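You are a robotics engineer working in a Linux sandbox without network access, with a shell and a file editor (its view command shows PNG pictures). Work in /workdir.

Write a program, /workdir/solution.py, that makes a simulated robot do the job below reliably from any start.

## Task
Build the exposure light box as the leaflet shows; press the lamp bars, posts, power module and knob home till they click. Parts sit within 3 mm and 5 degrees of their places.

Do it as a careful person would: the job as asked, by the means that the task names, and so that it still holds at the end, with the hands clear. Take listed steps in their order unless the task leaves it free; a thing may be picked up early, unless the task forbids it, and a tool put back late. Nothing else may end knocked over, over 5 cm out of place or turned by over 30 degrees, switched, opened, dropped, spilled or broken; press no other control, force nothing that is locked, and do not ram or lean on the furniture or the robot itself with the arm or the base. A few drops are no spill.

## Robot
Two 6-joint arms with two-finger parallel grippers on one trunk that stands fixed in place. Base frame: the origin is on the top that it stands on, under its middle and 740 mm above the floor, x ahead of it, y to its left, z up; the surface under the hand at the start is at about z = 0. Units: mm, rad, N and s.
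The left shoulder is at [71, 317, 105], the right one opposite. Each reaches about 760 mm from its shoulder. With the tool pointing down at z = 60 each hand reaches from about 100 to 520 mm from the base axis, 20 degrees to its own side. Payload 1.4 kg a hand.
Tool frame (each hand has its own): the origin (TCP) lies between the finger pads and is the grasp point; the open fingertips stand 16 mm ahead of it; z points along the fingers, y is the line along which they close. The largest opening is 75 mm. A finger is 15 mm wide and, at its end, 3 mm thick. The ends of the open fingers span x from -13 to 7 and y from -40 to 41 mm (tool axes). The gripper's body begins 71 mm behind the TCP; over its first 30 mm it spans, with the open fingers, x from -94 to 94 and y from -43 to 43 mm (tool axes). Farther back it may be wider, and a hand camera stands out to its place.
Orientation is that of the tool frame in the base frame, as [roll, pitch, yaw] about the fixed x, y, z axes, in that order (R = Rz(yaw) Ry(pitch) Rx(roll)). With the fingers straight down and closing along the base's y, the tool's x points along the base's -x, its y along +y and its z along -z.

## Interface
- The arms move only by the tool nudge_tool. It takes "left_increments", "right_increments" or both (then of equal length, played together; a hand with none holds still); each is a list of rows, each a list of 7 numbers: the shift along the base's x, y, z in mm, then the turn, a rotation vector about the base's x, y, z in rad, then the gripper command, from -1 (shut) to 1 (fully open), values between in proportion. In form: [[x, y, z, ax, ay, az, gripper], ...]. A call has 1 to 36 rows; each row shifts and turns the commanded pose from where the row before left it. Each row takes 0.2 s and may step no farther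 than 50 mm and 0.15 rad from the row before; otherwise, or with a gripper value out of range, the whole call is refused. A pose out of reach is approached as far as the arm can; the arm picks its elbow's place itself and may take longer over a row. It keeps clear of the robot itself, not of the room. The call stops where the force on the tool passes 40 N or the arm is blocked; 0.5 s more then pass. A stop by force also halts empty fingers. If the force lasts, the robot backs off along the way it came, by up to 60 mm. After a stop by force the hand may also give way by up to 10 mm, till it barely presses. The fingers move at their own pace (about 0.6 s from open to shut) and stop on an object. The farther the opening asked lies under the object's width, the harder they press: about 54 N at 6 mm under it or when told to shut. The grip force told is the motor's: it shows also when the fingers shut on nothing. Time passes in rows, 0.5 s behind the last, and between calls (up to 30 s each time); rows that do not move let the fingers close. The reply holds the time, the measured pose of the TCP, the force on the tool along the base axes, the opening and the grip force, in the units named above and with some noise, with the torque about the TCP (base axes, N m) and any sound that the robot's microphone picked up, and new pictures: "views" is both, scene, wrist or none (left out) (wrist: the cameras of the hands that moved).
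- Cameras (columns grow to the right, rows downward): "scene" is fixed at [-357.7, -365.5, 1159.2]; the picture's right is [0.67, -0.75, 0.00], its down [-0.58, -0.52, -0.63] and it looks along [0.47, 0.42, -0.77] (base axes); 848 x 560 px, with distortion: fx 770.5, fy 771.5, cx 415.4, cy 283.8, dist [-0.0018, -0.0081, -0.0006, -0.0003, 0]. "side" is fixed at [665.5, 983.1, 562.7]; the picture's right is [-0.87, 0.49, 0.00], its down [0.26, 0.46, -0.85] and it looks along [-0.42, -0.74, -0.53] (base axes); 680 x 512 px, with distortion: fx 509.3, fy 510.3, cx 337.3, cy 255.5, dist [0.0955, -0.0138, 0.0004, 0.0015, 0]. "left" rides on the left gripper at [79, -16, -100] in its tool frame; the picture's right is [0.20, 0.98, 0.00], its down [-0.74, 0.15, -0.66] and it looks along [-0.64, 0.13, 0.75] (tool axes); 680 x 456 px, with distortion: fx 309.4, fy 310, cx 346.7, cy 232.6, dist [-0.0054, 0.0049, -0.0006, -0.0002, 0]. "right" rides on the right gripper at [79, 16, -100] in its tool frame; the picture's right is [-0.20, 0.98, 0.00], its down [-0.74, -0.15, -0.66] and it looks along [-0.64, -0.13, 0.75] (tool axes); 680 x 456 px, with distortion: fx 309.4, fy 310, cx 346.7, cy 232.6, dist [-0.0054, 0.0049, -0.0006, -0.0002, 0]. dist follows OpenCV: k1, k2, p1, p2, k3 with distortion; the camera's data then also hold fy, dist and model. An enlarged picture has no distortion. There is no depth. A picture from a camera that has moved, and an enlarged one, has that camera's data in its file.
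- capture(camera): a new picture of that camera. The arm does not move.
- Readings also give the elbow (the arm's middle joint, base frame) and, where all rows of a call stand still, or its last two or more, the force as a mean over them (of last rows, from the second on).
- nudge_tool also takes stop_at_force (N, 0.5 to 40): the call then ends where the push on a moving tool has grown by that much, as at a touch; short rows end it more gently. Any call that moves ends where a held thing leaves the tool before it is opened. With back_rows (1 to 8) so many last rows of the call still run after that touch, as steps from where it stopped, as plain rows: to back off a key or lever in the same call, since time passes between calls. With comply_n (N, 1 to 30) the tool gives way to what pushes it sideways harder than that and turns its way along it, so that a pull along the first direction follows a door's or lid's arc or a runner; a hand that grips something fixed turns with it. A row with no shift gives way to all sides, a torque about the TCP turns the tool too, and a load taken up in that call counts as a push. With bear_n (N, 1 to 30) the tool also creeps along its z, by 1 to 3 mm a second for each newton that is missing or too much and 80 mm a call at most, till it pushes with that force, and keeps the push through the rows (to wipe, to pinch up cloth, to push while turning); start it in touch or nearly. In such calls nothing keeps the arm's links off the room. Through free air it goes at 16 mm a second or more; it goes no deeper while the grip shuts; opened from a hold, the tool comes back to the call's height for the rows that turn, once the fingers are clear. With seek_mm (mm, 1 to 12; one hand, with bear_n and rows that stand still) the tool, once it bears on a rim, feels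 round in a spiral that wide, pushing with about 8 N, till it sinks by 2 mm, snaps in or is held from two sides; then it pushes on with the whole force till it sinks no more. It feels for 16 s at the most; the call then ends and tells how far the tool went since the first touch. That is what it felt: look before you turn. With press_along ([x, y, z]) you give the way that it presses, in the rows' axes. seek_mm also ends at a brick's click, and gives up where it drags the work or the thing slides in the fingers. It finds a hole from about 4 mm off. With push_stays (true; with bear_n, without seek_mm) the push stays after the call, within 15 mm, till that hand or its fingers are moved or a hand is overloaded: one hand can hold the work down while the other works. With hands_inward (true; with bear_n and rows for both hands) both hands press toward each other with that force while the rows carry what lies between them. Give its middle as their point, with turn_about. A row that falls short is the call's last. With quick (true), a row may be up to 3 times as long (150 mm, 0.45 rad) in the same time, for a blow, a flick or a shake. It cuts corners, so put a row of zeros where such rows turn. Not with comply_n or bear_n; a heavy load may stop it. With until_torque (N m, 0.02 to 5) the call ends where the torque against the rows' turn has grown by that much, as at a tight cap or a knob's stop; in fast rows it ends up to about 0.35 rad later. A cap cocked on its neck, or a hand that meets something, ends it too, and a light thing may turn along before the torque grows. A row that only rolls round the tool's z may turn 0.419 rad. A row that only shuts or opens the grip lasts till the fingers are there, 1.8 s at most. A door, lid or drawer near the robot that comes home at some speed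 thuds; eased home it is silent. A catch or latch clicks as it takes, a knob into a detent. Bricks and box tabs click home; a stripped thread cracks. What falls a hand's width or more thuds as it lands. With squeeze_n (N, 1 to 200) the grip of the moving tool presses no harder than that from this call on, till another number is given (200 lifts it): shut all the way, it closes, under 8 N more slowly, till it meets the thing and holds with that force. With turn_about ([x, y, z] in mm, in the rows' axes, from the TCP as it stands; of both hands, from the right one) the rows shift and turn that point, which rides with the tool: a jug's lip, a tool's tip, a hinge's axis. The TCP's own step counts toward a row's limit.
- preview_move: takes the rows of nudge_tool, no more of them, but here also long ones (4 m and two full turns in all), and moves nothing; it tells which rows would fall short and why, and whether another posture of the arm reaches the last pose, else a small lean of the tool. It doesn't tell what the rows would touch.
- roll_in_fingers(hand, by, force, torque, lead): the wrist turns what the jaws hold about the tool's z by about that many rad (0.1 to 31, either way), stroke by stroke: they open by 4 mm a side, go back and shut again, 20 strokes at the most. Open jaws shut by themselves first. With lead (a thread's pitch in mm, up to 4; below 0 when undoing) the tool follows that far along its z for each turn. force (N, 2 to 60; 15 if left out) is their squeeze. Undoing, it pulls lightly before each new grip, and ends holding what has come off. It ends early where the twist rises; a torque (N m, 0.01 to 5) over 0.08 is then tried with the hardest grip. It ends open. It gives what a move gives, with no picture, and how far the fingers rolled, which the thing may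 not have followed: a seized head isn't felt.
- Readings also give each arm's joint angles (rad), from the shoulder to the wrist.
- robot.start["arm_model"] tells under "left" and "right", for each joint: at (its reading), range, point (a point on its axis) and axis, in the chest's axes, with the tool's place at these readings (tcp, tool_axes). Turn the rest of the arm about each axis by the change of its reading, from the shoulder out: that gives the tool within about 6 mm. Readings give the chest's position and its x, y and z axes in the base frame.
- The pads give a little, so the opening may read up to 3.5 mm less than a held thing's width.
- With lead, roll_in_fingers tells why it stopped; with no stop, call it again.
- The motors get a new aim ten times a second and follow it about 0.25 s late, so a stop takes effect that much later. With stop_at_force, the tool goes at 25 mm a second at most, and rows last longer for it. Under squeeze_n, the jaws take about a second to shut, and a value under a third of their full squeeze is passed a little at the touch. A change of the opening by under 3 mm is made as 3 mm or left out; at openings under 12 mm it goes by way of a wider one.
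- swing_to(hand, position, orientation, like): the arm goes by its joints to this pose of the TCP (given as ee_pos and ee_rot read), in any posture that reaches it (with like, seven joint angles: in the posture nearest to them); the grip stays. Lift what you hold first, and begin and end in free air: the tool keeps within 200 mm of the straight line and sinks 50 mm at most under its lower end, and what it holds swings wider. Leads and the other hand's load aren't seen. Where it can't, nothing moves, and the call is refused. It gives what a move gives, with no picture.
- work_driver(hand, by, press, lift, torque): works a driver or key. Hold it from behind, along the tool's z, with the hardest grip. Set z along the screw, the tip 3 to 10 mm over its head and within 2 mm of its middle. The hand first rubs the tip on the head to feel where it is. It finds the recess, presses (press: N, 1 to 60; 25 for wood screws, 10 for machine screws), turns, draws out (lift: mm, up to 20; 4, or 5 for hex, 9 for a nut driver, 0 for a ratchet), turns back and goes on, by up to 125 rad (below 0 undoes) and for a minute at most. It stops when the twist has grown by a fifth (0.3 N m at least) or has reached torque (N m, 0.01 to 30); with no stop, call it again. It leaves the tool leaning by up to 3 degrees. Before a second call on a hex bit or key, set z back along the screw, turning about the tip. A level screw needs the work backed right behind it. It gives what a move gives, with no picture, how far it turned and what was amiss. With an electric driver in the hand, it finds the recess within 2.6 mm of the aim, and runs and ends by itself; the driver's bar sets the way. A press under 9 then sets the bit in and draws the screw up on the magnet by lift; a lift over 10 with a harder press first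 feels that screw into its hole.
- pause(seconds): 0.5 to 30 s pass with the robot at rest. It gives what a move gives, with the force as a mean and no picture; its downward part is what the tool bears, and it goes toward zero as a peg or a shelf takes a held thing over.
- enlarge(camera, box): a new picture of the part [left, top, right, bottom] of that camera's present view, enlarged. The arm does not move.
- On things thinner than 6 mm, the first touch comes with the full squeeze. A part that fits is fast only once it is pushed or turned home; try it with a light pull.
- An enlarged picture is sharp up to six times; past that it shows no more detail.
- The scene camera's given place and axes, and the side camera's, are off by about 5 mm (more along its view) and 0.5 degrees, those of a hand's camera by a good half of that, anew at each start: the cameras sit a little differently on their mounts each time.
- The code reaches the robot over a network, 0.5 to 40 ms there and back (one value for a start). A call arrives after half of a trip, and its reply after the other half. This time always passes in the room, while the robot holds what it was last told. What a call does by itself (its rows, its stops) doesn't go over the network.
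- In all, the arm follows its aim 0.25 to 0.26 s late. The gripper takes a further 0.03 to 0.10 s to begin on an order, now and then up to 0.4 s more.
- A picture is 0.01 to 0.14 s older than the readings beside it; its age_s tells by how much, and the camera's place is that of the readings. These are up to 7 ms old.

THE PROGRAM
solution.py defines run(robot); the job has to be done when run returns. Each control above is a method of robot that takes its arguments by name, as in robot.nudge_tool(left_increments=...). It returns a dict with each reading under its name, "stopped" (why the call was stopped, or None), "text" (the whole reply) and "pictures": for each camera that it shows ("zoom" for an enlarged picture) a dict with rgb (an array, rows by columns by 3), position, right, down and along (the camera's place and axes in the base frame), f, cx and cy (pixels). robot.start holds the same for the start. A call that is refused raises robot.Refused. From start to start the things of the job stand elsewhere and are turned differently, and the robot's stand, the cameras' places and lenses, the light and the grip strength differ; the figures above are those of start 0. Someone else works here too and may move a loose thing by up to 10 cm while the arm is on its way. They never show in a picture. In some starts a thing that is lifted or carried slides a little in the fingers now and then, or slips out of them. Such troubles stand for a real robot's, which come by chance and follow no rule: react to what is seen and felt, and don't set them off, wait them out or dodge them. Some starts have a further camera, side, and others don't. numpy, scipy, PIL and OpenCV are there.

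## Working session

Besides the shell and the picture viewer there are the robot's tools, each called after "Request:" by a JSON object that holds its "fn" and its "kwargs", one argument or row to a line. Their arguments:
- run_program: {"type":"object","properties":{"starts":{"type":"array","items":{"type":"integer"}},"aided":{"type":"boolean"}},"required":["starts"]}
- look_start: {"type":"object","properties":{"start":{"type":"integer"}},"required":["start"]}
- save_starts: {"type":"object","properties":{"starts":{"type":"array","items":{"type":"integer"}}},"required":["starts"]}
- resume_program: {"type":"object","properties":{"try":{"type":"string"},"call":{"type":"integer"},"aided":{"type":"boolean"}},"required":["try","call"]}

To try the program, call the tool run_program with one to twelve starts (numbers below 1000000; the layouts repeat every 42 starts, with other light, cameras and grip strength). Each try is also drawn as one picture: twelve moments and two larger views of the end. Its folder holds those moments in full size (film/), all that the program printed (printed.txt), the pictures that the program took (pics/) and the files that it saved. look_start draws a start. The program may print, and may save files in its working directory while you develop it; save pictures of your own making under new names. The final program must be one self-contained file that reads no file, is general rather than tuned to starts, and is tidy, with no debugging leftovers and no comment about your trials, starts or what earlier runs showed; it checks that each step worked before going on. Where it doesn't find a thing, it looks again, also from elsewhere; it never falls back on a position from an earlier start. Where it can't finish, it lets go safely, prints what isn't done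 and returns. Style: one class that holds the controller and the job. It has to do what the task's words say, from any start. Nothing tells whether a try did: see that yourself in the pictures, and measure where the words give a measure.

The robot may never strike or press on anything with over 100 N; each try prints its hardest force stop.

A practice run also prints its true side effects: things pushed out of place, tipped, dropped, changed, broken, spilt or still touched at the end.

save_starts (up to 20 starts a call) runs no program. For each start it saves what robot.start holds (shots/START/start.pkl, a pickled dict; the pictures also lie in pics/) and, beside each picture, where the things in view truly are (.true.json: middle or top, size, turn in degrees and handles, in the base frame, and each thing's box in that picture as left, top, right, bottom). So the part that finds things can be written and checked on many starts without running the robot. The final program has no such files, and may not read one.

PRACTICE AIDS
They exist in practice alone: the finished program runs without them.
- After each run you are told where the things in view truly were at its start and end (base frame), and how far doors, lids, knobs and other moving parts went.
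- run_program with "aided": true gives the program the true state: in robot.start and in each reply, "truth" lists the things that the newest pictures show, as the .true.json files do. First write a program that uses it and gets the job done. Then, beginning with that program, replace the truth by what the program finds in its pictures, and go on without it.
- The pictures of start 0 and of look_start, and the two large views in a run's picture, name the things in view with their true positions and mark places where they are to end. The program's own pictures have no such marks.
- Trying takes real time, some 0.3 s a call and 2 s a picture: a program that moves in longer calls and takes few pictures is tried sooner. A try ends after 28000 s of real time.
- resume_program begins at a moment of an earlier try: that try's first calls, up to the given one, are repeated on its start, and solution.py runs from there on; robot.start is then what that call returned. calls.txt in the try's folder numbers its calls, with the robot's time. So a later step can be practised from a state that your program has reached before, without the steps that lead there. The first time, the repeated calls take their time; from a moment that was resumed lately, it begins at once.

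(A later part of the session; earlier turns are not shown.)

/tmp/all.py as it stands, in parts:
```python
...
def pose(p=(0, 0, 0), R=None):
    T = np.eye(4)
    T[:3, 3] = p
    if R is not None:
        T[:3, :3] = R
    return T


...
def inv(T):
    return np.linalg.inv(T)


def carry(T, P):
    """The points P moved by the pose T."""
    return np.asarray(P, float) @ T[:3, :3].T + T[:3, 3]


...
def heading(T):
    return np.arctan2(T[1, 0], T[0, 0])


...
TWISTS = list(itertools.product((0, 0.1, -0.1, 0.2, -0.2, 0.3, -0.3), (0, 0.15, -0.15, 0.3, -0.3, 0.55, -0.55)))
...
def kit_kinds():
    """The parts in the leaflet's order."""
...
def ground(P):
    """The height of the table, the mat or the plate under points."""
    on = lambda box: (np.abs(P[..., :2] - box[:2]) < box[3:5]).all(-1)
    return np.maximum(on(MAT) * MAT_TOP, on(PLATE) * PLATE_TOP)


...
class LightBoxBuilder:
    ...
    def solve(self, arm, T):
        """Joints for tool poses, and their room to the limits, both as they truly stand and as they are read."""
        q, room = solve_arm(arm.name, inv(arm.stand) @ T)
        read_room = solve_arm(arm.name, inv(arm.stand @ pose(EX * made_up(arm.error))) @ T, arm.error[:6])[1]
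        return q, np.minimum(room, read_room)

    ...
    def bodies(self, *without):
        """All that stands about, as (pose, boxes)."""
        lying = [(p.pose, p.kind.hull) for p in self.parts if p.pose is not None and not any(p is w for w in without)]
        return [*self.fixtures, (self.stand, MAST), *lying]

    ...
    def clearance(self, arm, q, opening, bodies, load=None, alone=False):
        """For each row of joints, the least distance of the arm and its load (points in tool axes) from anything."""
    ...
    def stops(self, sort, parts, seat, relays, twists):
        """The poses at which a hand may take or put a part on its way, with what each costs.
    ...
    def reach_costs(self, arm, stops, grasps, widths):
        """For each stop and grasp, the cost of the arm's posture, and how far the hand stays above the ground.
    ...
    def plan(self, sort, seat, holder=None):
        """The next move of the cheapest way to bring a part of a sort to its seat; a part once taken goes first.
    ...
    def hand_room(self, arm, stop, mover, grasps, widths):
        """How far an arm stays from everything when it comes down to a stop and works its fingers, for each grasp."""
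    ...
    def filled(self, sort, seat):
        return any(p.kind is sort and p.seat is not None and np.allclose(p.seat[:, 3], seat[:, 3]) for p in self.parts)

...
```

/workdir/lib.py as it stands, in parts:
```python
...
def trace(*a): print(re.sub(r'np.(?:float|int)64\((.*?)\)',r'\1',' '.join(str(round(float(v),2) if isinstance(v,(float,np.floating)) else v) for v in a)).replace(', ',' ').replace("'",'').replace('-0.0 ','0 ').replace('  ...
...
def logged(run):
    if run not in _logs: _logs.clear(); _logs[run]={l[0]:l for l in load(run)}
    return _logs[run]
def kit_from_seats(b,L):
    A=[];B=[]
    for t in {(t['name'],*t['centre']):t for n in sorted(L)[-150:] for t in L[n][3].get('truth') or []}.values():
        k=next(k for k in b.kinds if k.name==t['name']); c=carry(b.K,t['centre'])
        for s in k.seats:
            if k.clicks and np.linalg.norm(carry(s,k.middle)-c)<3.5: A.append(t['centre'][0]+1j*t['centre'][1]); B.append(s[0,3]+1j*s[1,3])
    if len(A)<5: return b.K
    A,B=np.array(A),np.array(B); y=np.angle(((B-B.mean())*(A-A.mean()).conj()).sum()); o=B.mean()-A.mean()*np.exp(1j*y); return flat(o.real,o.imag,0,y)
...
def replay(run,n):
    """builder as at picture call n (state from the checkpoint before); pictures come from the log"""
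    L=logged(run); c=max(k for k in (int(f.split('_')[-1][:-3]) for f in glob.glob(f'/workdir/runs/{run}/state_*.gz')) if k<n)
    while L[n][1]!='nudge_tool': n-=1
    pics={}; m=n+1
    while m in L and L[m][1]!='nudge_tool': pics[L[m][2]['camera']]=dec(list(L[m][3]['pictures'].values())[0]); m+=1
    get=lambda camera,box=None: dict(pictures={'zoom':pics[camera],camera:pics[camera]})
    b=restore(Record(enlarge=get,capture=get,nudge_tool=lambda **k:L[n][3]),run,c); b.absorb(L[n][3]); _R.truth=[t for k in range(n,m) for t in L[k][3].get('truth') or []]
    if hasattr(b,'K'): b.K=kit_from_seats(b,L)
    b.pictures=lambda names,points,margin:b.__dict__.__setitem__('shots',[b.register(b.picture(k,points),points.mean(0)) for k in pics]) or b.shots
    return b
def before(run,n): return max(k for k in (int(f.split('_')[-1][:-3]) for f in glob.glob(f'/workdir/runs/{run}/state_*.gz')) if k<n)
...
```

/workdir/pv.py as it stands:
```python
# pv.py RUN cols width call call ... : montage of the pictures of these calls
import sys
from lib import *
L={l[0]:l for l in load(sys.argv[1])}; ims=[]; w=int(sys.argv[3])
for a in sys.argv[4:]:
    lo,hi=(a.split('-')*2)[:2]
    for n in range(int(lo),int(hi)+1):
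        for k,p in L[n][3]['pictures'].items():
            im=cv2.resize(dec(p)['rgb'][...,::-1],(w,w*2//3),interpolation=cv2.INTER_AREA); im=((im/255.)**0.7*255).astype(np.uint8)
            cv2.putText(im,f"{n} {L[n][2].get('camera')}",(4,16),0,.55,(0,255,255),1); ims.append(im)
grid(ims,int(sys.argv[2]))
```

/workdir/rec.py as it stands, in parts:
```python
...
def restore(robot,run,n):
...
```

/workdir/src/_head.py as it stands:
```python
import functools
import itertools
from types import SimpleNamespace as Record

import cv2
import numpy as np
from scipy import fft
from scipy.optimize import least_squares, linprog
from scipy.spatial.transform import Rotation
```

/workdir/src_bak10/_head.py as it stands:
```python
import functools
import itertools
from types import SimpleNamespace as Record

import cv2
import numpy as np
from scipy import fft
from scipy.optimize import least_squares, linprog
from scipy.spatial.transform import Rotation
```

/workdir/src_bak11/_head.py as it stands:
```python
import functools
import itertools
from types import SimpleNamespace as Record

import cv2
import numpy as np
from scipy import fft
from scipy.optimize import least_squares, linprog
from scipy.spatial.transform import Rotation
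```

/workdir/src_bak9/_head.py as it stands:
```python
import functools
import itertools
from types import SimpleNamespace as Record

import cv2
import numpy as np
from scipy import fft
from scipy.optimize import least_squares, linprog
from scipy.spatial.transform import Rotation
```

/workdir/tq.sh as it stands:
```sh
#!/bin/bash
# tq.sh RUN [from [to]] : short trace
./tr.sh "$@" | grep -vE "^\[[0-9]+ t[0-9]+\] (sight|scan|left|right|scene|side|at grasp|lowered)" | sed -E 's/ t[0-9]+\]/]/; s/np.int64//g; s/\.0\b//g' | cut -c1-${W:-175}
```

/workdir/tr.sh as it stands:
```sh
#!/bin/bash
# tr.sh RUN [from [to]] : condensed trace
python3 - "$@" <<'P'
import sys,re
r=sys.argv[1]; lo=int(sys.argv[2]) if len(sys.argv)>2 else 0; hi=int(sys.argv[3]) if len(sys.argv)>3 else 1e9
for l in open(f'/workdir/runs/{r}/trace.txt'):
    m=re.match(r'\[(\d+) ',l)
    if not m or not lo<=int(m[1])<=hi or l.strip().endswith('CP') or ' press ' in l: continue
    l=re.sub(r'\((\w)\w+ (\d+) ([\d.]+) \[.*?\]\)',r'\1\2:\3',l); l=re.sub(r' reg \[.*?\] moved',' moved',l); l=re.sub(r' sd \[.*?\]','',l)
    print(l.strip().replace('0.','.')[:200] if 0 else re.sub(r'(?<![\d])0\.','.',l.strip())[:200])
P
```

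Request:
{"fn": "run_program", "kwargs": {
  "starts": [67,68,69,71,86,88],
  "aided": true
}}

```text
start 67: the program ran to its end; ended at 2059 s after 1426 calls; force stops 0; side effects: none; picture: runs/030_start67/film.png
truly, at the start (base frame, mm): short wall middle [522.0, 569.0, 41.0], turned -123.0 degrees; short wall middle [551.0, 551.0, 41.0], turned -123.0 degrees; long wall middle [579.0, 532.0, 41.0], turned -123.0 degrees; long wall middle [608.0, 513.0, 41.0], turned -123.0 degrees; glass top middle [706.0, 448.0, 17.0], turned -123.0 degrees; pressure lid middle [421.0, -16.0, 28.0], turned -123.0 degrees; lamp bar middle [162.0, 92.0, 15.0], turned -82.0 degrees; lamp bar middle [264.0, 93.0, 17.0], turned -123.0 degrees; lamp bar middle [301.0, 69.0, 17.0], turned -123.0 degrees; lamp bar middle [141.0, -104.0, 8.0], turned 138.0 degrees; corner post middle [175.0, -22.0, 52.0], turned -123.0 degrees; corner post middle [221.0, -52.0, 52.0], turned -123.0 degrees; corner post middle [267.0, -82.0, 52.0], turned -123.0 degrees; corner post middle [312.0, -113.0, 52.0], turned -123.0 degrees; power module middle [395.0, 583.0, 12.0], turned -111.0 degrees; timer knob middle [339.0, 259.0, 19.0], turned -123.0 degrees
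truly, at the end (base frame, mm): short wall middle [598.0, 299.0, 63.0], turned -33.0 degrees; short wall middle [482.0, 124.0, 63.0], turned 147.0 degrees; long wall middle [607.0, 166.0, 63.0], turned -123.0 degrees; long wall middle [473.0, 255.0, 63.0], turned -123.0 degrees; glass top middle [540.0, 211.0, 101.0], turned -123.0 degrees; pressure lid middle [540.0, 212.0, 118.0], turned -123.0 degrees; lamp bar middle [525.0, 221.0, 36.0], turned -123.0 degrees; lamp bar middle [585.0, 181.0, 36.0], turned -124.0 degrees; lamp bar middle [555.0, 201.0, 36.0], turned 56.0 degrees; lamp bar middle [495.0, 240.0, 36.0], turned 56.0 degrees; corner post middle [665.0, 254.0, 62.0], turned 56.0 degrees; corner post middle [549.0, 79.0, 62.0], turned -124.0 degrees; corner post middle [531.0, 342.0, 62.0], turned -124.0 degrees; corner post middle [415.0, 167.0, 62.0], turned -124.0 degrees; power module middle [470.0, 323.0, 38.0], turned -124.0 degrees; timer knob middle [401.0, 218.0, 44.0], turned -127.0 degrees
Mishap: dropped
Mishap: dropped
Mishap: dropped
Mishap: the left arm was stopped: row 1 (row 1: the arm can't take that pose from this posture; short by 5.0 mm and 0.017 rad)
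Mishap: dropped
Mishap: dropped
Mishap: dropped

start 68: the program ran to its end; ended at 2825 s after 1531 calls; force stops 1, the hardest at 63 N; side effects: none; picture: runs/030_start68/film.png
truly, at the start (base frame, mm): short wall middle [242.0, 477.0, 41.0], turned -91.0 degrees; short wall middle [276.0, 476.0, 41.0], turned -91.0 degrees; long wall middle [310.0, 476.0, 41.0], turned -91.0 degrees; long wall middle [344.0, 475.0, 41.0], turned -91.0 degrees; glass top middle [462.0, 472.0, 17.0], turned -91.0 degrees; pressure lid middle [466.0, -73.0, 28.0], turned -91.0 degrees; lamp bar middle [231.0, -63.0, 17.0], turned -91.0 degrees; lamp bar middle [108.0, -104.0, 8.0], turned -82.0 degrees; lamp bar middle [323.0, -29.0, 17.0], turned -89.0 degrees; lamp bar middle [363.0, -66.0, 17.0], turned -91.0 degrees; corner post middle [260.0, -208.0, 52.0], turned -91.0 degrees; corner post middle [315.0, -210.0, 52.0], turned -91.0 degrees; corner post middle [370.0, -211.0, 52.0], turned -91.0 degrees; corner post middle [425.0, -212.0, 52.0], turned -91.0 degrees; power module middle [253.0, 242.0, 21.0], turned -91.0 degrees; timer knob middle [160.0, 20.0, 10.0], turned 135.0 degrees
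truly, at the end (base frame, mm): short wall middle [449.0, 288.0, 63.0], turned 179.0 degrees; short wall middle [444.0, 77.0, 63.0], turned 179.0 degrees; long wall middle [366.0, 185.0, 63.0], turned 89.0 degrees; long wall middle [527.0, 181.0, 63.0], turned 89.0 degrees; glass top middle [447.0, 183.0, 101.0], turned -91.0 degrees; pressure lid middle [446.0, 182.0, 118.0], turned -91.0 degrees; lamp bar middle [501.0, 181.0, 36.0], turned -91.0 degrees; lamp bar middle [393.0, 184.0, 36.0], turned -91.0 degrees; lamp bar middle [429.0, 183.0, 36.0], turned -92.0 degrees; corner post middle [529.0, 285.0, 62.0], turned -2.0 degrees; corner post middle [524.0, 75.0, 62.0], turned -1.0 degrees; corner post middle [369.0, 289.0, 62.0], turned -2.0 degrees; corner post middle [364.0, 79.0, 62.0], turned -1.0 degrees; power module middle [328.0, 240.0, 38.0], turned -91.0 degrees; timer knob middle [176.0, -22.0, 15.0], turned 92.0 degrees
Mishap: dropped
Mishap: the left arm was stopped: stopped in row 5 (left hand): the held thing left the tool; the commanded pose is now the measured one
Mishap: the right arm was stopped: row 1 (row 1: the arm would meet the robot's body; short by 6.0 mm and 0.017 rad)
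Mishap: the right arm was stopped: row 1 (row 1: the arm would meet the robot's body; short by 7.0 mm and 0.035 rad)
Mishap: dropped
Mishap: no arm could take a power module as it lay
Mishap: dropped
Mishap: no arm could take a timer knob as it lay
Mishap: no arm could take a timer knob as it lay
Mishap: no arm could take a timer knob as it lay
Mishap: no arm could take a timer knob as it lay
Mishap: no arm could take a timer knob as it lay
Mishap: no arm could take a timer knob as it lay
gave up timer knob
Mishap: dropped
Mishap: the left arm was stopped: stopped in row 4 (left hand): the force on the tool passed its limit at 63 N (the readings are from after the stop); the commanded pose is now the measured one
Mishap: dropped
Mishap: dropped
Mishap: dropped

start 69: the program ran to its end; ended at 2744 s after 1548 calls; force stops 0; side effects: none; picture: runs/030_start69/film.png
truly, at the start (base frame, mm): short wall middle [248.0, 553.0, 41.0], turned -93.0 degrees; short wall middle [282.0, 551.0, 41.0], turned -93.0 degrees; long wall middle [316.0, 550.0, 41.0], turned -93.0 degrees; long wall middle [350.0, 548.0, 41.0], turned -93.0 degrees; glass top middle [502.0, 612.0, 17.0], turned 5.0 degrees; pressure lid middle [459.0, -3.0, 28.0], turned -93.0 degrees; lamp bar middle [170.0, -106.0, 14.0], turned 123.0 degrees; lamp bar middle [269.0, 12.0, 17.0], turned -93.0 degrees; lamp bar middle [518.0, -135.0, 17.0], turned -178.0 degrees; lamp bar middle [356.0, 7.0, 17.0], turned -93.0 degrees; corner post middle [250.0, -133.0, 52.0], turned -93.0 degrees; corner post middle [305.0, -135.0, 52.0], turned -93.0 degrees; corner post middle [360.0, -138.0, 52.0], turned -93.0 degrees; corner post middle [415.0, -141.0, 52.0], turned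 -93.0 degrees; power module middle [138.0, 111.0, 12.0], turned -95.0 degrees; timer knob middle [248.0, 193.0, 19.0], turned -93.0 degrees
truly, at the end (base frame, mm): short wall middle [451.0, 359.0, 63.0], turned 177.0 degrees; short wall middle [441.0, 149.0, 63.0], turned 177.0 degrees; long wall middle [527.0, 251.0, 63.0], turned -93.0 degrees; long wall middle [366.0, 258.0, 63.0], turned 87.0 degrees; glass top middle [446.0, 254.0, 101.0], turned -93.0 degrees; pressure lid middle [447.0, 255.0, 118.0], turned -93.0 degrees; lamp bar middle [464.0, 253.0, 36.0], turned 87.0 degrees; lamp bar middle [408.0, 123.0, 17.0], turned -4.0 degrees; lamp bar middle [428.0, 255.0, 36.0], turned 87.0 degrees; lamp bar middle [500.0, 251.0, 36.0], turned -93.0 degrees; corner post middle [531.0, 355.0, 62.0], turned -4.0 degrees; corner post middle [521.0, 145.0, 62.0], turned -3.0 degrees; corner post middle [371.0, 362.0, 62.0], turned -4.0 degrees; corner post middle [361.0, 153.0, 62.0], turned -3.0 degrees; power module middle [329.0, 314.0, 38.0], turned 87.0 degrees; timer knob middle [323.0, 189.0, 44.0], turned -179.0 degrees
Mishap: dropped
Mishap: no arm could take a lamp bar as it lay
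Mishap: no arm could take a lamp bar as it lay
Mishap: no arm could take a lamp bar as it lay
Mishap: no arm could take a lamp bar as it lay
Mishap: no arm could take a lamp bar as it lay
Mishap: no arm could take a lamp bar as it lay
Mishap: no arm could take a lamp bar as it lay
gave up lamp bar
Mishap: dropped
Mishap: dropped
Mishap: dropped
Mishap: dropped
Mishap: dropped
Mishap: the fingers do not get round the pressure lid
Mishap: the fingers do not get round the pressure lid
Mishap: the fingers do not get round the pressure lid
Mishap: the fingers do not get round the pressure lid
Mishap: the fingers do not get round the pressure lid

start 71: the program ran to its end; ended at 1812 s after 1221 calls; force stops 0; side effects: none; picture: runs/030_start71/film.png
truly, at the start (base frame, mm): short wall middle [199.0, 567.0, 41.0], turned -88.0 degrees; short wall middle [233.0, 568.0, 41.0], turned -88.0 degrees; long wall middle [267.0, 569.0, 41.0], turned -88.0 degrees; long wall middle [301.0, 570.0, 41.0], turned -88.0 degrees; glass top middle [419.0, 573.0, 17.0], turned -88.0 degrees; pressure lid middle [451.0, 29.0, 28.0], turned -88.0 degrees; lamp bar middle [341.0, 63.0, 17.0], turned -91.0 degrees; lamp bar middle [260.0, 28.0, 17.0], turned -88.0 degrees; lamp bar middle [308.0, -186.0, 14.0], turned 153.0 degrees; lamp bar middle [128.0, -59.0, 8.0], turned -124.0 degrees; corner post middle [253.0, -117.0, 52.0], turned -88.0 degrees; corner post middle [308.0, -115.0, 52.0], turned -88.0 degrees; corner post middle [363.0, -114.0, 52.0], turned -88.0 degrees; corner post middle [418.0, -112.0, 52.0], turned -88.0 degrees; power module middle [223.0, 332.0, 21.0], turned -88.0 degrees; timer knob middle [55.0, 129.0, 10.0], turned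 -145.0 degrees
truly, at the end (base frame, mm): short wall middle [416.0, 388.0, 63.0], turned 2.0 degrees; short wall middle [422.0, 179.0, 63.0], turned -178.0 degrees; long wall middle [500.0, 286.0, 63.0], turned 92.0 degrees; long wall middle [339.0, 282.0, 63.0], turned 92.0 degrees; glass top middle [419.0, 283.0, 101.0], turned -88.0 degrees; pressure lid middle [419.0, 284.0, 118.0], turned -88.0 degrees; lamp bar middle [437.0, 284.0, 36.0], turned 92.0 degrees; lamp bar middle [473.0, 285.0, 36.0], turned -88.0 degrees; lamp bar middle [365.0, 281.0, 36.0], turned 92.0 degrees; lamp bar middle [401.0, 282.0, 36.0], turned -88.0 degrees; corner post middle [496.0, 390.0, 62.0], turned 1.0 degrees; corner post middle [502.0, 180.0, 62.0], turned 1.0 degrees; corner post middle [336.0, 386.0, 62.0], turned 1.0 degrees; corner post middle [342.0, 176.0, 62.0], turned 1.0 degrees; power module middle [298.0, 335.0, 38.0], turned -88.0 degrees; timer knob middle [301.0, 210.0, 44.0], turned 137.0 degrees
Mishap: dropped
Mishap: dropped
Mishap: dropped
Mishap: dropped
Mishap: dropped

start 86: the program ran to its end; ended at 3367 s after 2340 calls; force stops 0; side effects: none; picture: runs/030_start86/film.png
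truly, at the start (base frame, mm): short wall middle [225.0, 90.0, 41.0], turned -83.0 degrees; short wall middle [259.0, 94.0, 41.0], turned -83.0 degrees; long wall middle [293.0, 99.0, 41.0], turned -83.0 degrees; long wall middle [326.0, 103.0, 41.0], turned -83.0 degrees; glass top middle [443.0, 118.0, 17.0], turned -83.0 degrees; pressure lid middle [530.0, -420.0, 28.0], turned -83.0 degrees; lamp bar middle [520.0, -641.0, 8.0], turned 21.0 degrees; lamp bar middle [265.0, -471.0, 16.0], turned 16.0 degrees; lamp bar middle [384.0, -434.0, 17.0], turned -83.0 degrees; lamp bar middle [427.0, -428.0, 17.0], turned -83.0 degrees; corner post middle [347.0, -585.0, 52.0], turned -83.0 degrees; corner post middle [402.0, -578.0, 52.0], turned -83.0 degrees; corner post middle [456.0, -571.0, 52.0], turned -83.0 degrees; corner post middle [511.0, -564.0, 52.0], turned -83.0 degrees; power module middle [69.0, -103.0, 12.0], turned 38.0 degrees; timer knob middle [175.0, 13.0, 10.0], turned -153.0 degrees
truly, at the end (base frame, mm): short wall middle [482.0, -103.0, 63.0], turned 180.0 degrees; short wall middle [480.0, -314.0, 63.0], turned 180.0 degrees; long wall middle [303.0, 10.0, 25.0], turned -90.0 degrees; long wall middle [400.0, -208.0, 63.0], turned -90.0 degrees; glass top middle [151.0, -640.0, 8.0], turned -178.0 degrees; pressure lid middle [473.0, -175.0, 92.0], turned -91.0 degrees; lamp bar middle [427.0, -208.0, 36.0], turned 90.0 degrees; lamp bar middle [535.0, -208.0, 36.0], turned 90.0 degrees; lamp bar middle [499.0, -208.0, 36.0], turned -91.0 degrees; lamp bar middle [463.0, -208.0, 36.0], turned -90.0 degrees; corner post middle [400.0, -313.0, 62.0], turned -1.0 degrees; corner post middle [561.0, -103.0, 62.0], turned -91.0 degrees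; corner post middle [560.0, -313.0, 62.0], turned -91.0 degrees; corner post middle [401.0, -103.0, 62.0], turned -90.0 degrees; power module middle [361.0, -153.0, 38.0], turned 90.0 degrees; timer knob middle [360.0, -278.0, 44.0], turned 120.0 degrees
Mishap: dropped
Mishap: dropped
Mishap: no arm could take a corner post as it lay
Mishap: dropped
Mishap: the fingers do not get round the long wall
Mishap: the fingers do not get round the long wall
Mishap: the fingers do not get round the long wall
Mishap: the fingers do not get round the long wall
Mishap: the fingers do not get round the long wall
Mishap: the fingers do not get round the long wall
gave up long wall
Mishap: dropped
Mishap: dropped
Mishap: the glass top is not made out in the fingers
Mishap: the glass top is not made out in the fingers
Mishap: the glass top is not made out in the fingers
Mishap: the glass top does not go into its seat
Mishap: the glass top does not go into its seat
Mishap: the glass top does not go into its seat
gave up glass top
Mishap: dropped
Mishap: the pressure lid did not go home
Mishap: the fingers do not get round the pressure lid
Mishap: the fingers do not get round the pressure lid
Mishap: the fingers do not get round the pressure lid
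Mishap: the fingers do not get round the pressure lid
Mishap: the fingers do not get round the pressure lid
gave up pressure lid

start 88: the program ran to its end; ended at 2020 s after 1383 calls; force stops 0; side effects: none; picture: runs/030_start88/film.png
truly, at the start (base frame, mm): short wall middle [159.0, 38.0, 41.0], turned -84.0 degrees; short wall middle [193.0, 41.0, 41.0], turned -84.0 degrees; long wall middle [227.0, 45.0, 41.0], turned -84.0 degrees; long wall middle [261.0, 48.0, 41.0], turned -84.0 degrees; glass top middle [378.0, 60.0, 17.0], turned -84.0 degrees; pressure lid middle [449.0, -481.0, 28.0], turned -84.0 degrees; lamp bar middle [184.0, -594.0, 14.0], turned -109.0 degrees; lamp bar middle [258.0, -495.0, 17.0], turned -84.0 degrees; lamp bar middle [325.0, -705.0, 14.0], turned -25.0 degrees; lamp bar middle [346.0, -486.0, 17.0], turned -84.0 degrees; corner post middle [261.0, -640.0, 52.0], turned -84.0 degrees; corner post middle [316.0, -635.0, 52.0], turned -84.0 degrees; corner post middle [370.0, -630.0, 52.0], turned -84.0 degrees; corner post middle [425.0, -624.0, 52.0], turned -84.0 degrees; power module middle [74.0, -475.0, 12.0], turned 165.0 degrees; timer knob middle [39.0, -145.0, 10.0], turned 100.0 degrees
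truly, at the end (base frame, mm): short wall middle [388.0, -126.0, 63.0], turned -174.0 degrees; short wall middle [409.0, -334.0, 63.0], turned -174.0 degrees; long wall middle [319.0, -237.0, 63.0], turned -84.0 degrees; long wall middle [478.0, -221.0, 63.0], turned -84.0 degrees; glass top middle [399.0, -229.0, 101.0], turned -84.0 degrees; pressure lid middle [399.0, -230.0, 118.0], turned -84.0 degrees; lamp bar middle [452.0, -225.0, 36.0], turned 96.0 degrees; lamp bar middle [417.0, -228.0, 36.0], turned -84.0 degrees; lamp bar middle [345.0, -235.0, 36.0], turned 95.0 degrees; lamp bar middle [381.0, -232.0, 36.0], turned -84.0 degrees; corner post middle [468.0, -118.0, 62.0], turned 96.0 degrees; corner post middle [489.0, -326.0, 62.0], turned 6.0 degrees; corner post middle [309.0, -133.0, 62.0], turned 5.0 degrees; corner post middle [329.0, -342.0, 62.0], turned 6.0 degrees; power module middle [274.0, -187.0, 38.0], turned -85.0 degrees; timer knob middle [286.0, -311.0, 44.0], turned 73.0 degrees
Mishap: dropped
Mishap: the lamp bar is not where it was
Mishap: the left arm was stopped: row 1 (row 1: the arm would meet the other arm; short by 15.0 mm and 0.035 rad)
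Mishap: dropped
Mishap: dropped
Mishap: the short wall sticks on its way down
Mishap: the short wall sticks on its way down
Mishap: the short wall sticks on its way down
Mishap: dropped
Mishap: dropped
```

```bash
cd /workdir; cat > tend.py <<'E'
# final truth of each run against the seats
from lib import *
import sys
kinds={k.name:k for k in kit_kinds()}
for run in sys.argv[1:]:
    run=run.replace('runs/',''); L=logged(run); cps=sorted(int(f.split('_')[-1][:-3]) for f in glob.glob(f'runs/{run}/state_*.gz'))
    b=restore(None,run,cps[-1]); K=kit_from_seats(b,L); last={}
    for n in sorted(L):
        for t in L[n][3].get('truth') or []:
            k=kinds[t['name']]; mid=k.middle.copy(); mid[2]=t['size'][2]/2
            for i,s in enumerate(k.seats):
                d=carry(K,t['centre'])-carry(s,mid); m=360/len(k.turns)
                if np.linalg.norm(d)<9: last[k.name,i]=(np.linalg.norm(d),abs((t['yaw']+np.degrees(heading(K)-heading(s))+m/2)%m-m/2)*(m>20),t['tilt'])
    print(run,len(last),'worst',np.max(list(last.values()),0).round(1),[(k,np.round(v,1).tolist()) for k,v in last.items() if v[0]>2.2 or v[1]>2 or v[2]>2])
E
python3 tend.py runs/030_*; grep -h "way up" runs/030_*/trace.txt | cut -c1-110 | sed 's/array//g' | grep -v '(' 
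```

```text
030_start67 16 worst [1.4 0.6 0. ] []
030_start68 15 worst [1.2 0.6 0. ] []
030_start69 15 worst [1.7 1.3 0. ] []
030_start71 16 worst [1.3 0.6 0. ] []
030_start86 15 worst [5.  0.7 1. ] [(('glass top', 0), [5.0, 0.7, 1.0]), (('pressure lid', 0), [3.6, 0.3, 0.0])]
030_start88 16 worst [1.2 0.6 0. ] []
```

```bash
cd /workdir && W=150 ./tq.sh 030_start68 | grep -v CP | sed -n '/DROP timer/,/GIVE UP/p' | grep -v 'make out' | head -20; W=150 ./tq.sh 030_start69 | grep -v CP | sed -n '/DROP lamp/,/GIVE UP/p' | grep -v 'make out' | head -20
```

```text
[616] DROP timer knob [ 127. -278.  119.] 
[616] travel: dropped
[616] MISHAP RuntimeError(dropped)
[649] way up [54 -50 -35 -46 -45 5] [array([-.37  .67  .64]) array([.65 .76 .06]) array([-.57  .79  .22]) array([ .19  .83 -.53])]
[649] study [20 -32 -44 -40 -30 44] .82 .99 [l74:.94 r48:.7 l80:.83 s48:.74] [-.02  1.    .08] true ([1 .5 -.2] -1.5 86)
[654] touch right .7 [-1.7 .4 -.1 .2 .1 -.1] 3.33
[655] slide [.7 1.3 0  0 ] -40
[658] MISHAP RuntimeError(no arm could take a timer knob as it lay)
[690] way up [46 -47 -29 -46 -46 7] [array([.34 .62 .71]) array([.75 .66 .08]) array([-.48  .87  .11]) array([-.17  .78 -.6 ])]
[690] study [17 -26 -47 -35 -35 50] .82 .97 [l80:.92 r78:.78 r81:.79 s48:.77] [.03 1.   .08] true ([.6 .6 .1] -1.3 86)
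[690] MISHAP RuntimeError(no arm could take a timer knob as it lay)
[693] travel: no clear way for the right arm
[698] touch right .7 [-1.1 .1 .1 -.1 .4 .1] 2.59
[699] slide [2.2 .6 0  0 ] -40
[702] MISHAP RuntimeError(no arm could take a timer knob as it lay)
[734] way up [62 -45 -36 -50 -38 14] [array([.24 .78 .58]) array([.7  .71 .11]) array([-.66  .75 -.1 ]) array([-.43  .84 -.34])]
[734] study [45 -42 -33 -34 -35 9] .82 .96 [l85:.96 l53:.67 r75:.79 s48:.78] [.05 .99 .09] true ([.6 .3 -.2] -1.3 86)
[734] MISHAP RuntimeError(no arm could take a timer knob as it lay)
[737] travel: no clear way for the right arm
[742] touch right .71 [-.5 -.1 -.2 -.1 .2 -.2] 4.12
[84] DROP lamp bar [119. -16.  89.] 
[84] travel: dropped
[84] MISHAP RuntimeError(dropped)
[109] study [178 15 59 49] .88 .83 [r295:.87 l242:.83 l193:.91 s114:.97] [-.    .01  1.  ] true ([.6 -.5 .1] -.3 0)
[109] plan lamp bar 2.36 [(left [249 -78 10] 1 8.2 [0 0 0]) (left [ 54 33] 0 2.8 )]
[113] inspect lamp bar [133 30 53 56] .92 .87 [s190:.98 l241:.97 s144:.77] moved [.1 -.3 -.3 -.7 .1 ] true ([-1.1 -.1 .3] .3 0)
[113] plan lamp bar 2.38 [(left [249 -78 9] 0 8.1 [0 0 0]) (left [ 54 33] 0 2.8 )]
[124] shut 14.8 [.2 2.3 -.6 .1 .1 -]
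[130] hold 14.8 [.83 .83 .83] .81 [l166:.87 s132:.72 s136:.9] moved [-.2 -1.3 .3 -.2 -.1 .1] true ([-.6 -.8 .3] .3 0)
[130] plan lamp bar 1.02 [(left [ 54 33] 0 2.5 )]
[137] hold 14.8 [.89] .85 [s157:.7 s159:.94 r218:.93 l162:.96] moved [1.1 1.3 1 .1 -.1 -.3] true ([.6 .2 .2] .3 0)
[144] hold 14.8 [.87] .87 [s158:.72 s158:.92 r214:.89 l164:.94] moved [.4 -.3 -.2 .1 0 -.1] true ([.2 .4 .2] 0 0)
[146] land 0 [-.5 .8 -3.6 -.1 -.2 .2] 3.38 [ 1.  -1.4  3.4]
[162] SEATED lamp bar True [-.1 .5 .3 .3 0 -.2]
[162] plan lamp bar 2.45 [(left [371 -257 6] 24 7.9 [0 0 0]) (left [ 18 33] 20 2.9 )]
[165] inspect lamp bar [84 29 27 23] .91 .88 [l245:.94 s126:.87] moved [0 0 .3 .2 .2 -] true ([-.5 .2 .2] -.3 7)
[165] plan lamp bar 2.46 [(left [371 -257 6] 24 7.3 [0 0 0]) (left [ 18 33] 20 2.9 )]
[166] travel: no clear way for the left arm
[176] shut 14.8 [1.3 1.9 -.1 .1 .2 .3]
[181] hold 14.8 [.84 .84 .84] .85 [s218:.77 l161:.94] moved [-.8 -1.3 .1 0  -.1] true ([-.1 -.3 .7] .1 7)
```

```bash
cd /workdir && W=150 ./tq.sh 030_start69 | grep -v CP | sed -n '/DROP lamp/,/GIVE UP/p' | grep -v 'make out' | grep -B7 -A7 -m1 'no arm could'; cat > t61.py <<'E'
from lib import *
import sys
run,n,ki=sys.argv[1],int(sys.argv[2]),int(sys.argv[3]); b=restore(None,run,before(run,n)); k=b.kinds[ki]
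seat=next(s for s in k.seats if not b.filled(k,s)); p=min((p for p in b.parts if p.kind is k and p.seat is None),key=lambda p:p is not b.in_work)
trace('part',p.pose[:3,3],'base',carry(inv(b.stand),carry(p.pose,k.middle)),(inv(b.stand)@p.pose)[:3,:3].T.round(2).tolist())
G=(k.turns[:,None]@k.grasps).reshape(-1,4,4); W=np.tile(k.widths,len(k.turns)); stops=[s for s in b.stops(k,[p],seat,[],TWISTS)[::len(k.turns)]]
for arm in b.arms.values():
    reach,clear=b.reach_costs(arm,stops,G,W)
    for pl in (0,1):
        ok=[];n1=n2=0
        for s,r,c in zip(stops,reach,clear):
            if s.place!=pl: continue
            some=(r<np.inf)&(c>.3); n1+=(r<np.inf).sum(); n2+=some.sum(); ok+=list(b.hand_room(arm,s,p,G[some],W[some]))
        trace(arm.name,'take' if pl else 'put',n1,n2,(np.array(ok)>.3).sum(),max(ok,default=0))
print(b.plan(k,seat) is not None)
E
python3 t61.py 030_start68 695 2
```

```text
[274] hold 14.8 [.78 .78 .78] .88 [r247:.69 s160:.7 l167:.89 s114:.92] moved [-.4 -1.1 1 .2 0 -.2] true ([.9 0 .4] -.1 0)
[281] hold 14.8 [.82 .82 .82] .88 [r245:.73 s159:.76 l166:.97 s100:.92] moved [-.4 .1 .1 .2 -.1 .1] true ([.4 .1 -.2] .1 0)
[283] land 0 [.2 0 -3.9 .1 -.1 ] 3.75 [ .4 -1.2  1.7]
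[297] SEATED lamp bar True [0 .1 .2 .1 0 -]
[298] travel: no clear way for the left arm
[303] touch left 1.14 [-1.3 .9 -.9 .2 .2 .1] 5.92
[304] slide [5.6 -2.5 0  0 ] -37.15
[307] MISHAP RuntimeError(no arm could take a lamp bar as it lay)
[331] study [68 4 -14 -33] .65 .73 [l208:.64 l291:.61 l200:.68 s120:.71] [. . 1.] true ([.9 35.4 .3] -.2 0)
[331] MISHAP RuntimeError(no arm could take a lamp bar as it lay)
[338] touch left 1.22 [.3 0 -1.4 .1 .1 .1] 5.23
[339] slide [18.7 -212.8 0  0 ] -38.17
[343] MISHAP RuntimeError(no arm could take a lamp bar as it lay)
[345] plan lamp bar 1.96 [(left [154 -188 9] 0 7.8 [0 0 0]) (left [ -54 33] 0 2.8 )]
[349] inspect lamp bar [-3 -3 -3 -3] .11 .01 [s208:.14 l213:.12 s144:.04] moved [-2.2 .3 16.6 2.8 179.2 -3.8] true ([20.1 -156.6 .6] -.1 0)
part [ 211.05 -255.16   14.27] base [165.44 -17.57  15.07] [[0 -1.0 0.03] [0.08 0.03 1.0] [-1.0 0 0.08]]
left put 534 534 498 7.34
left take 2110 130 0 -42.5
right put 224 224 212 6.23
right take 2294 130 0 -42.5
False
```

```bash
cd /workdir && cat >> t61.py <<'E'
if len(sys.argv)>4:
    arm=b.arms['left']; s=next(s for s in stops if s.place==1); r,c=b.reach_costs(arm,[s],G,W); some=(r[0]<np.inf); print(b.headroom,some.sum(),np.sort(c[0][some])[::-1][:10],s.pose[2,3],ground(s.pose[:3,3]))
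    some&=c[0]>.3; q=b.solve(arm,s.pose@G[some])[0]
    for i,bd in enumerate(b.bodies(p)): print(i,b.clearance(arm,q,40,[bd],alone=True).max().round(),end='; ')
E
python3 t61.py 030_start68 695 2 v | tail -2; W=200 ./tq.sh 030_start69 0 332 | grep -E 'found lamp|make out' | tail -7; python3 pv.py 030_start69 3 450 321-331
```

```text
0 312 [7.09 7.09 6.89 6.89 6.29 6.29 6.09 6.09 3.12 3.12] 14.273578504285975 0.0
0 7.0; 1 7.0; 2 7.0; 3 7.0; 4 7.0; 5 7.0; 6 7.0; 7 -43.0; 8 7.0; 9 7.0; 10 7.0; 11 7.0; 12 7.0; 13 7.0; 14 7.0; 15 7.0; 16 7.0; 17 7.0; 18 7.0; 19 7.0; 20 7.0; 21 7.0; 22 7.0; [60] found lamp bar .88 .87 436.66 [ 249.8  -165.37    9.09] [.   .01 1.  ]
[60] found lamp bar .81 .7 424.31 [ 371.2  -256.98    5.99] [.07 .09 .99]
[60] found lamp bar .72 .87 521.01 [384.67  90.96   8.98] [-.    .01  1.  ]
[97] make out lamp bar 5 [(.65 41 [134 -7 18]) (.68 55 [134 -6 18]) (.73 66 [135 -6 18]) (.64 38 [135 6 18]) (.64 44 [135 -7 18]) (.73 66 [135 -6 18]) (.56 19 
[109] make out lamp bar 5 [(.63 49 [135 -6 18]) (.57 31 [135 -6 18]) (.64 58 [134 -6 18]) (.63 49 [135 -6 18]) (.56 24 [135 3 18]) (.88 178 [135 -6 17]) (.67 7
[321] make out lamp bar 5 [(.76 80 [135 -6 18]) (.76 80 [135 -6 18]) (.75 74 [134 -5 18]) (.7 68 [134 -6 18]) (.7 68 [134 -6 18]) (.69 60 [134 -6 18]) (.41 -29
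[331] make out lamp bar 5 [(.53 11 [135 -6 18]) (.63 55 [134 -6 18]) (.59 36 [135 -6 18]) (.54 14 [135 -6 18]) (.57 30 [136 -6 18]) (.53 12 [135 -14 18]) (.45 
```

View /workdir/m1.png

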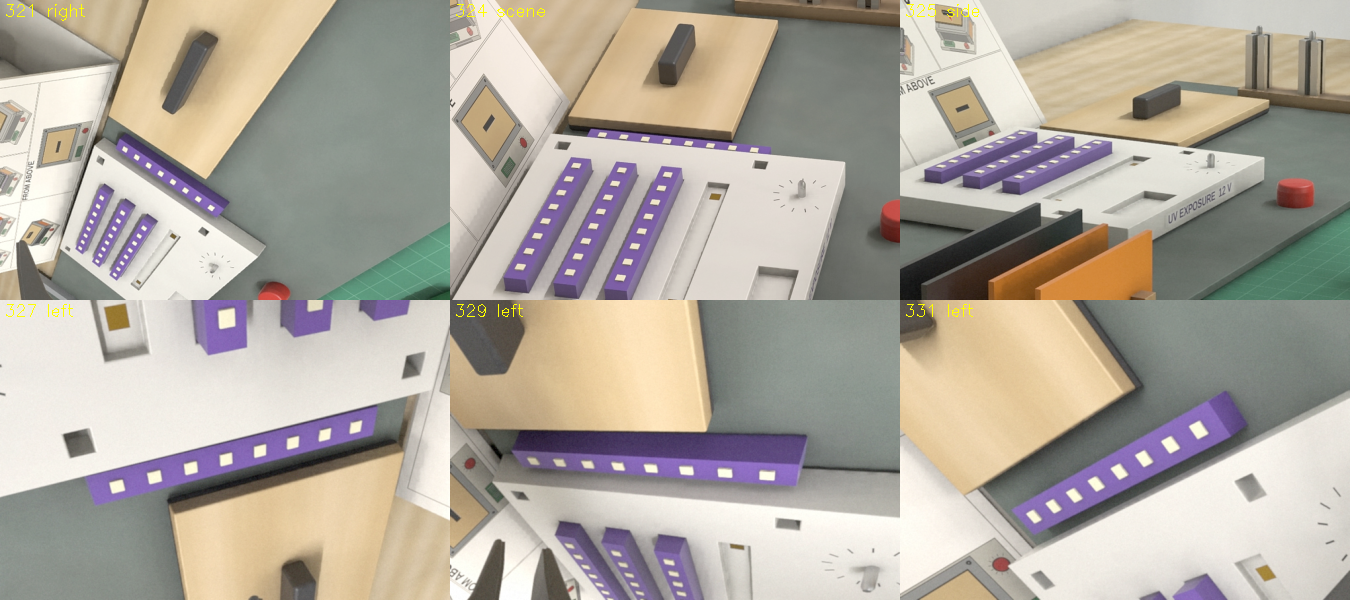

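```bash
cd /workdir && for r in 68 69 86; do echo == $r; W=170 ./tq.sh 030_start$r | grep -vE 'CP|make out|way up|travel|plan|MISHAP' | grep -A1 -E '\] slide' | grep -v '^--' | sed -E 's/\[(-?[0-9]+ ?)+\] \./ ./; s/\[[lrs][0-9]+:[^]]*\]//' | cut -c1-120| head -14; done; W=170 ./tq.sh 030_start86 | grep -vE 'CP|make out' | sed -n '/DROP long/,/GIVE UP/p' | head -14; ./tr.sh 030_start86 | sed -n '/DROP long/,/GIVE UP/p' | grep 'at grasp' | head -8
```

```text
== 68
[450] slide [70 -91.7 0  0 ] -39.77
[458] inspect power module  .04 0  moved [ 23 -.1 -180 -1 .3] true ([62.6 -83.5 -22.1] -3.3 90)
[655] slide [.7 1.3 0  0 ] -40
[690] study  .82 .97  [.03 1.   .08] true ([.6 .6 .1] -1.3 86)
[699] slide [2.2 .6 0  0 ] -40
[734] study  .82 .96  [.05 .99 .09] true ([.6 .3 -.2] -1.3 86)
[743] slide [ .7 0  0 ] -40
[779] study  .81 .96  [.1  .99 .08] true ([1.3 .8 -.2] -1 86)
== 69
[304] slide [5.6 -2.5 0  0 ] -37.15
[331] study  .65 .73  [. . 1.] true ([.9 35.4 .3] -.2 0)
[339] slide [18.7 -212.8 0  0 ] -38.17
[349] inspect lamp bar  .11 .01  moved [-2.2 .3 16.6 2.8 179.2 -3.8] true ([20.1 -156.6 .6] -.1 0)
[376] slide [8.8 6.9 0  0 ] -36.98
[404] study  .89 .83  [ . -.  1.] true ([.3 0 .2] -.3 0)
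[412] slide [8.5 9.5 0  0 ] -37
[441] study  .9 .77  [ .   -.01  1.  ] true ([.4 0 .1] -.3 0)
== 86
[719] slide [-16.8 -29.9 0  0 ] -39.93
[728] inspect corner post  .05 .03  moved [-.2 -1 2.3 -.8 -.2 .1] true ([54.9 47.6 1.7] -1.9 90)
[826] DROP long wall [-214. -173.  263.] 
[826] travel: dropped
[826] MISHAP RuntimeError(dropped)
[853] way up [np.float32(23.215912) np.float32(.039528474)] [ .02 -.95  .3 ] 3.45
[853] study [195 112] .85 .88 [s283:.87 s197:.85 r285:.79 r254:.89] [ .14 -.7   .7 ] true ([-.1 .1 .1] 0 45)
[853] plan long wall 9.41 [(right [-200 -138 23] 52 9.2 [0 0 0]) (right [ 80 94] 25 20.1 7.5)]
[857] inspect long wall [98] .83 .89 [s175:.85 r216:.75 s147:.94] moved [-.1 -.2 -.2 0 0 -.1] true ([-.3 -.1 -.1] 0 45)
[857] plan long wall 9.41 [(right [-200 -138 23] 52 8.9 [0 0 0]) (right [ 80 94] 25 20.1 7.5)]
[878] MISHAP RuntimeError(the fingers do not get round the long wall)
[881] plan long wall 9.59 [(right [-200 -138 23] 46 8.7 [0 0 0]) (right [ 80 94] 16 16.5 7.5)]
[885] inspect long wall [-61] .3 .82 [s228:.24 r189:.24 s147:.47] moved [-2.5 -2.4 1.7 2.4 4.8 -2.6] true ([-.5 -7.6 5.6] 2.7 59)
[911] way up [np.float32(24.35526) np.float32(.7327057)] [-.01 -.97  .24] 3.39
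[911] study [202 130] .87 .74 [s358:.87 l258:.87 s149:.88 l221:.88] [ .13 -.84  .52] true ([.1 -.1 -.4] .2 59)
[911] plan long wall 9.78 [(right [-198 -130 23] 61 13.6 [0 0 0]) (right [ 80 94] 19 13.1 7.5)]
[868 t1376] at grasp [-3.77  3.8   9.39]
[871 t1381] at grasp [-2.92  3.03  9.52]
[874 t1386] at grasp [.67 3.34 8.35]
[877 t1392] at grasp [.66 2.41 8.22]
[925 t1523] at grasp [ .31  4.76 16.96]
[928 t1528] at grasp [ 1.14  5.91 16.53]
[931 t1534] at grasp [ 2.    4.16 16.54]
[934 t1539] at grasp [ .65  2.22 17.2 ]
```

```bash
cd /workdir && W=150 ./tq.sh 030_start86 | grep -vE 'CP|make out|travel' | sed -n '/DROP glass/,/GIVE UP/p' | head -42 | sed -E 's/ moved \[[^]]*\]//' | cut -c1-130
```

```text
[1325] DROP glass top [-292.    7.   30.] 
[1325] MISHAP RuntimeError(dropped)
[1351] study [450 193] .92 .91 [s528:.95 l467:.92 l502:.94 r449:.87] [-. -.  1.] true ([.2 -.2 1.3] .3 0)
[1351] plan glass top 2.39 [(right [-284 0 10] 30 6.7 [0 0 0]) (right [ 0 102] 30 12.9 )]
[1355] inspect glass top [144] .93 .93 [r365:.93 s100:.96 s147:.91] true ([.5 .2 .8] .3 0)
[1355] plan glass top 2.41 [(right [-284 0 10] 30 6.1 [0 0 0]) (right [ 0 102] 30 12.9 )]
[1367] shut 18.4 [-2.8 -.9 .3 0 .2 ]
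[1374] hold 18.4 [.91] .89 [l289:.93 r183:.86 s100:.94 s74:.92] true ([-.9 .2 .7] .4 5)
[1374] plan glass top .83 [(right [ 0 102] 30 13.4 )]
[1381] hold 18.4 [.89] .96 [s309:.94 l365:.9 s222:.91 r188:.79] true ([-.1 .1 .5] -.4 3)
[1388] hold 18.4 [.9] .95 [s335:.93 l368:.92 s211:.93 r188:.8] true ([0 -.2 .1] .2 0)
[1395] hold 18.4 [.9] .95 [s335:.93 l368:.92 s210:.93 r189:.81] true ([.3 -.5 .8] .3 0)
[1397] land 0 [.2 .6 -2.9 .2 .1 -.2] 2.31 [ 2.1 -1.9 -1.5]
[1402] hold 18.4 [.35 .46 .36] .68 [s341:.52 l385:.44 s197:.3 r144:.57] true ([-15.3 -15.6 -1.6] .3 0)
[1402] MISHAP RuntimeError(the glass top is not made out in the fingers)
[1405] plan glass top 2.13 [(right [ 0 102] 30 15.5 )]
[1412] hold 18.4 [.77 .91] .95 [s326:.94 l287:.92 s243:.93 r189:.8] true ([-.7 -.3 .4] .4 0)
[1419] hold 18.4 [.91] .96 [s335:.93 l288:.93 s231:.92 r189:.82] true ([-.5 .5 1.2] -.4 0)
[1421] land 0 [-1.8 .6 -2.4 .4 .5 .1] .86 [ 1.7  .6 -3. ]
[1426] hold 18.4 [.37 .37 .48] .66 [s335:.59 l301:.44 s229:.33 r148:.56] true ([-19.9 -14.2 -5.1] -.3 1)
[1426] MISHAP RuntimeError(the glass top is not made out in the fingers)
[1429] plan glass top 6.52 [(right [ 0 102] 29 15.2 )]
[1436] hold 18.4 [.91] .98 [s326:.93 s330:.93 l303:.89 r189:.84] true ([-.7 .4 1.2] -.4 0)
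[1443] hold 18.4 [.91] .98 [s336:.95 s323:.9 l296:.92 r189:.82] true ([-.5 .4 .5] .3 0)
[1445] land 0 [.7 .2 -1.4 .6 -.1 -.2] .36 [ .6 -.6 -2.5]
[1450] hold 18.4 [.91] .97 [s338:.94 s321:.91 l295:.93 r189:.85] true ([-.5 -.3 .6] .3 1)
[1450]   seen [.3 .1 -1.4 .6 0 -.1] .48
[1458] hold 18.4 [.9] .98 [s335:.93 s321:.9 l298:.9 r189:.82] true ([ -.3 .6] .2 0)
[1460] land 1 [-.4 .3 -2.3 .6 .3 -.2] .68 [ .  -.6 -.9]
[1465] hold 18.4 [.91] .98 [s340:.94 s323:.91 l295:.92 r189:.84] true ([ -.3 .8] .1 1)
[1465]   seen [-.2 .3 -2.2 .6 .5 -.2] .24
[1473] hold 18.4 [.91] .98 [s337:.93 s318:.91 l297:.92 r189:.84] true ([.1 .1 1.1] -.4 0)
[1475] land 2 [-1.1 .5 -2.6 .4 .4 ] 1.19 [-.5 -1.  -2.2]
[1480] hold 18.4 [.9] .98 [s341:.94 s321:.9 l295:.92 r189:.79] true ([-.4 -.2 .5] .5 1)
[1480]   seen [-1.7 .5 -2.5 .4 .7 .1] .47
[1488] hold 18.4 [.9] .97 [s338:.94 s325:.92 l298:.91 r189:.8] true ([-.3 .1 .5] 0 0)
[1490] land 3 [-.3 .2 -1.7 .4 0 -] .98 [ .5 -.5 -2.4]
[1495] hold 18.4 [.91] .98 [s340:.94 s319:.92 l293:.92 r189:.81] true ([-.8 -.1 1.2] .2 0)
[1495]   seen [-.1 .4 -1.8 .4 .1 -.1] .82
[1503] hold 18.4 [.9] .97 [s339:.93 s322:.92 l295:.91 r189:.8] true ([.1 .4 .8] .3 0)
[1505] land 4 [-.1 -.6 -2.5 .5 .6 -.2] .59 [ .6  .3 -3. ]
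[1510] hold 18.4 [.91] .98 [s341:.94 s322:.91 l297:.92 r188:.82] true ([-.5 -.2 .4] .3 1)
```

```bash
cd /workdir && grep -E '^\[(1395|1402|1426) ' runs/030_start86/trace.txt | grep -o 'reg.*moved' ; python3 pv.py 030_start86 2 680 1492-1495; ./tq.sh 030_start86 1500 2100 | grep -E '\] land' | cut -c1-70 | sed -n '1~3p'
```

```text
reg [(scene [8.5 -4.1 3.6] -133) (right [22.5 15.3 -0.5] -13) (left [13.7 14.1 10.7] -21) (side [5.7 -1.3 -8.0] -122)] moved
reg [(scene [-1.1 1.7 0.0] -147) (right [24.7 13.4 -2.3] 12) (left [14.3 13.7 10.6] -9) (side [-0.2 -2.1 -8.8] -85)] moved
reg [(scene [0.5 2.0 1.1] -110) (right [25.4 13.0 -1.8] 12) (left [12.2 15.6 13.4] -86) (side [7.5 -1.1 -4.1] -113)] moved
[1505] land 4 [-.1 -.6 -2.5 .5 .6 -.2] .59 [ .6  .3 -3. ]
[1602] land 1 [-1 1.2 -2.8 .5 .4 ] 1.23 [ .  -.5 -2.3]
[1647] land 4 [-2.5 .6 -3.7 .3 1.1 .4] 1.08 [ 1.1 -.9 -2.3]
[1692] land 7 [.9 1.4 -2.6 .4 .6 .4] .77 [ .7 -.3 -1.5]
[1747] land 0 [-2.8 1 -3.7 .3 1 .2] 1.21 [ 1.9 -.4 -2.5]
[1792] land 3 [.1 .2 -3.5 .5 .9 .3] .85 [ 1.5 -.5 -1.3]
[1837] land 6 [-.4 1.1 -3.7 0 1 .2] 1.65 [-.1 -.9 -2.5]
[1882] land 9 [-1 1 -3.2 .4 .8 .4] .94 [ .5 -.9 -2. ]
[1944] land 2 [-3.2 .5 -3.1 .5 1 .4] .5 [ 2.8 -1.2  .1]
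[1989] land 5 [0 .1 -2.8 .5 .7 .1] .77 [-.2  .1 -2.4]
[2034] land 8 [-.4 -.4 -3.1 .6 1 .2] .02 [ 1.1 -.3 -2.3]
```

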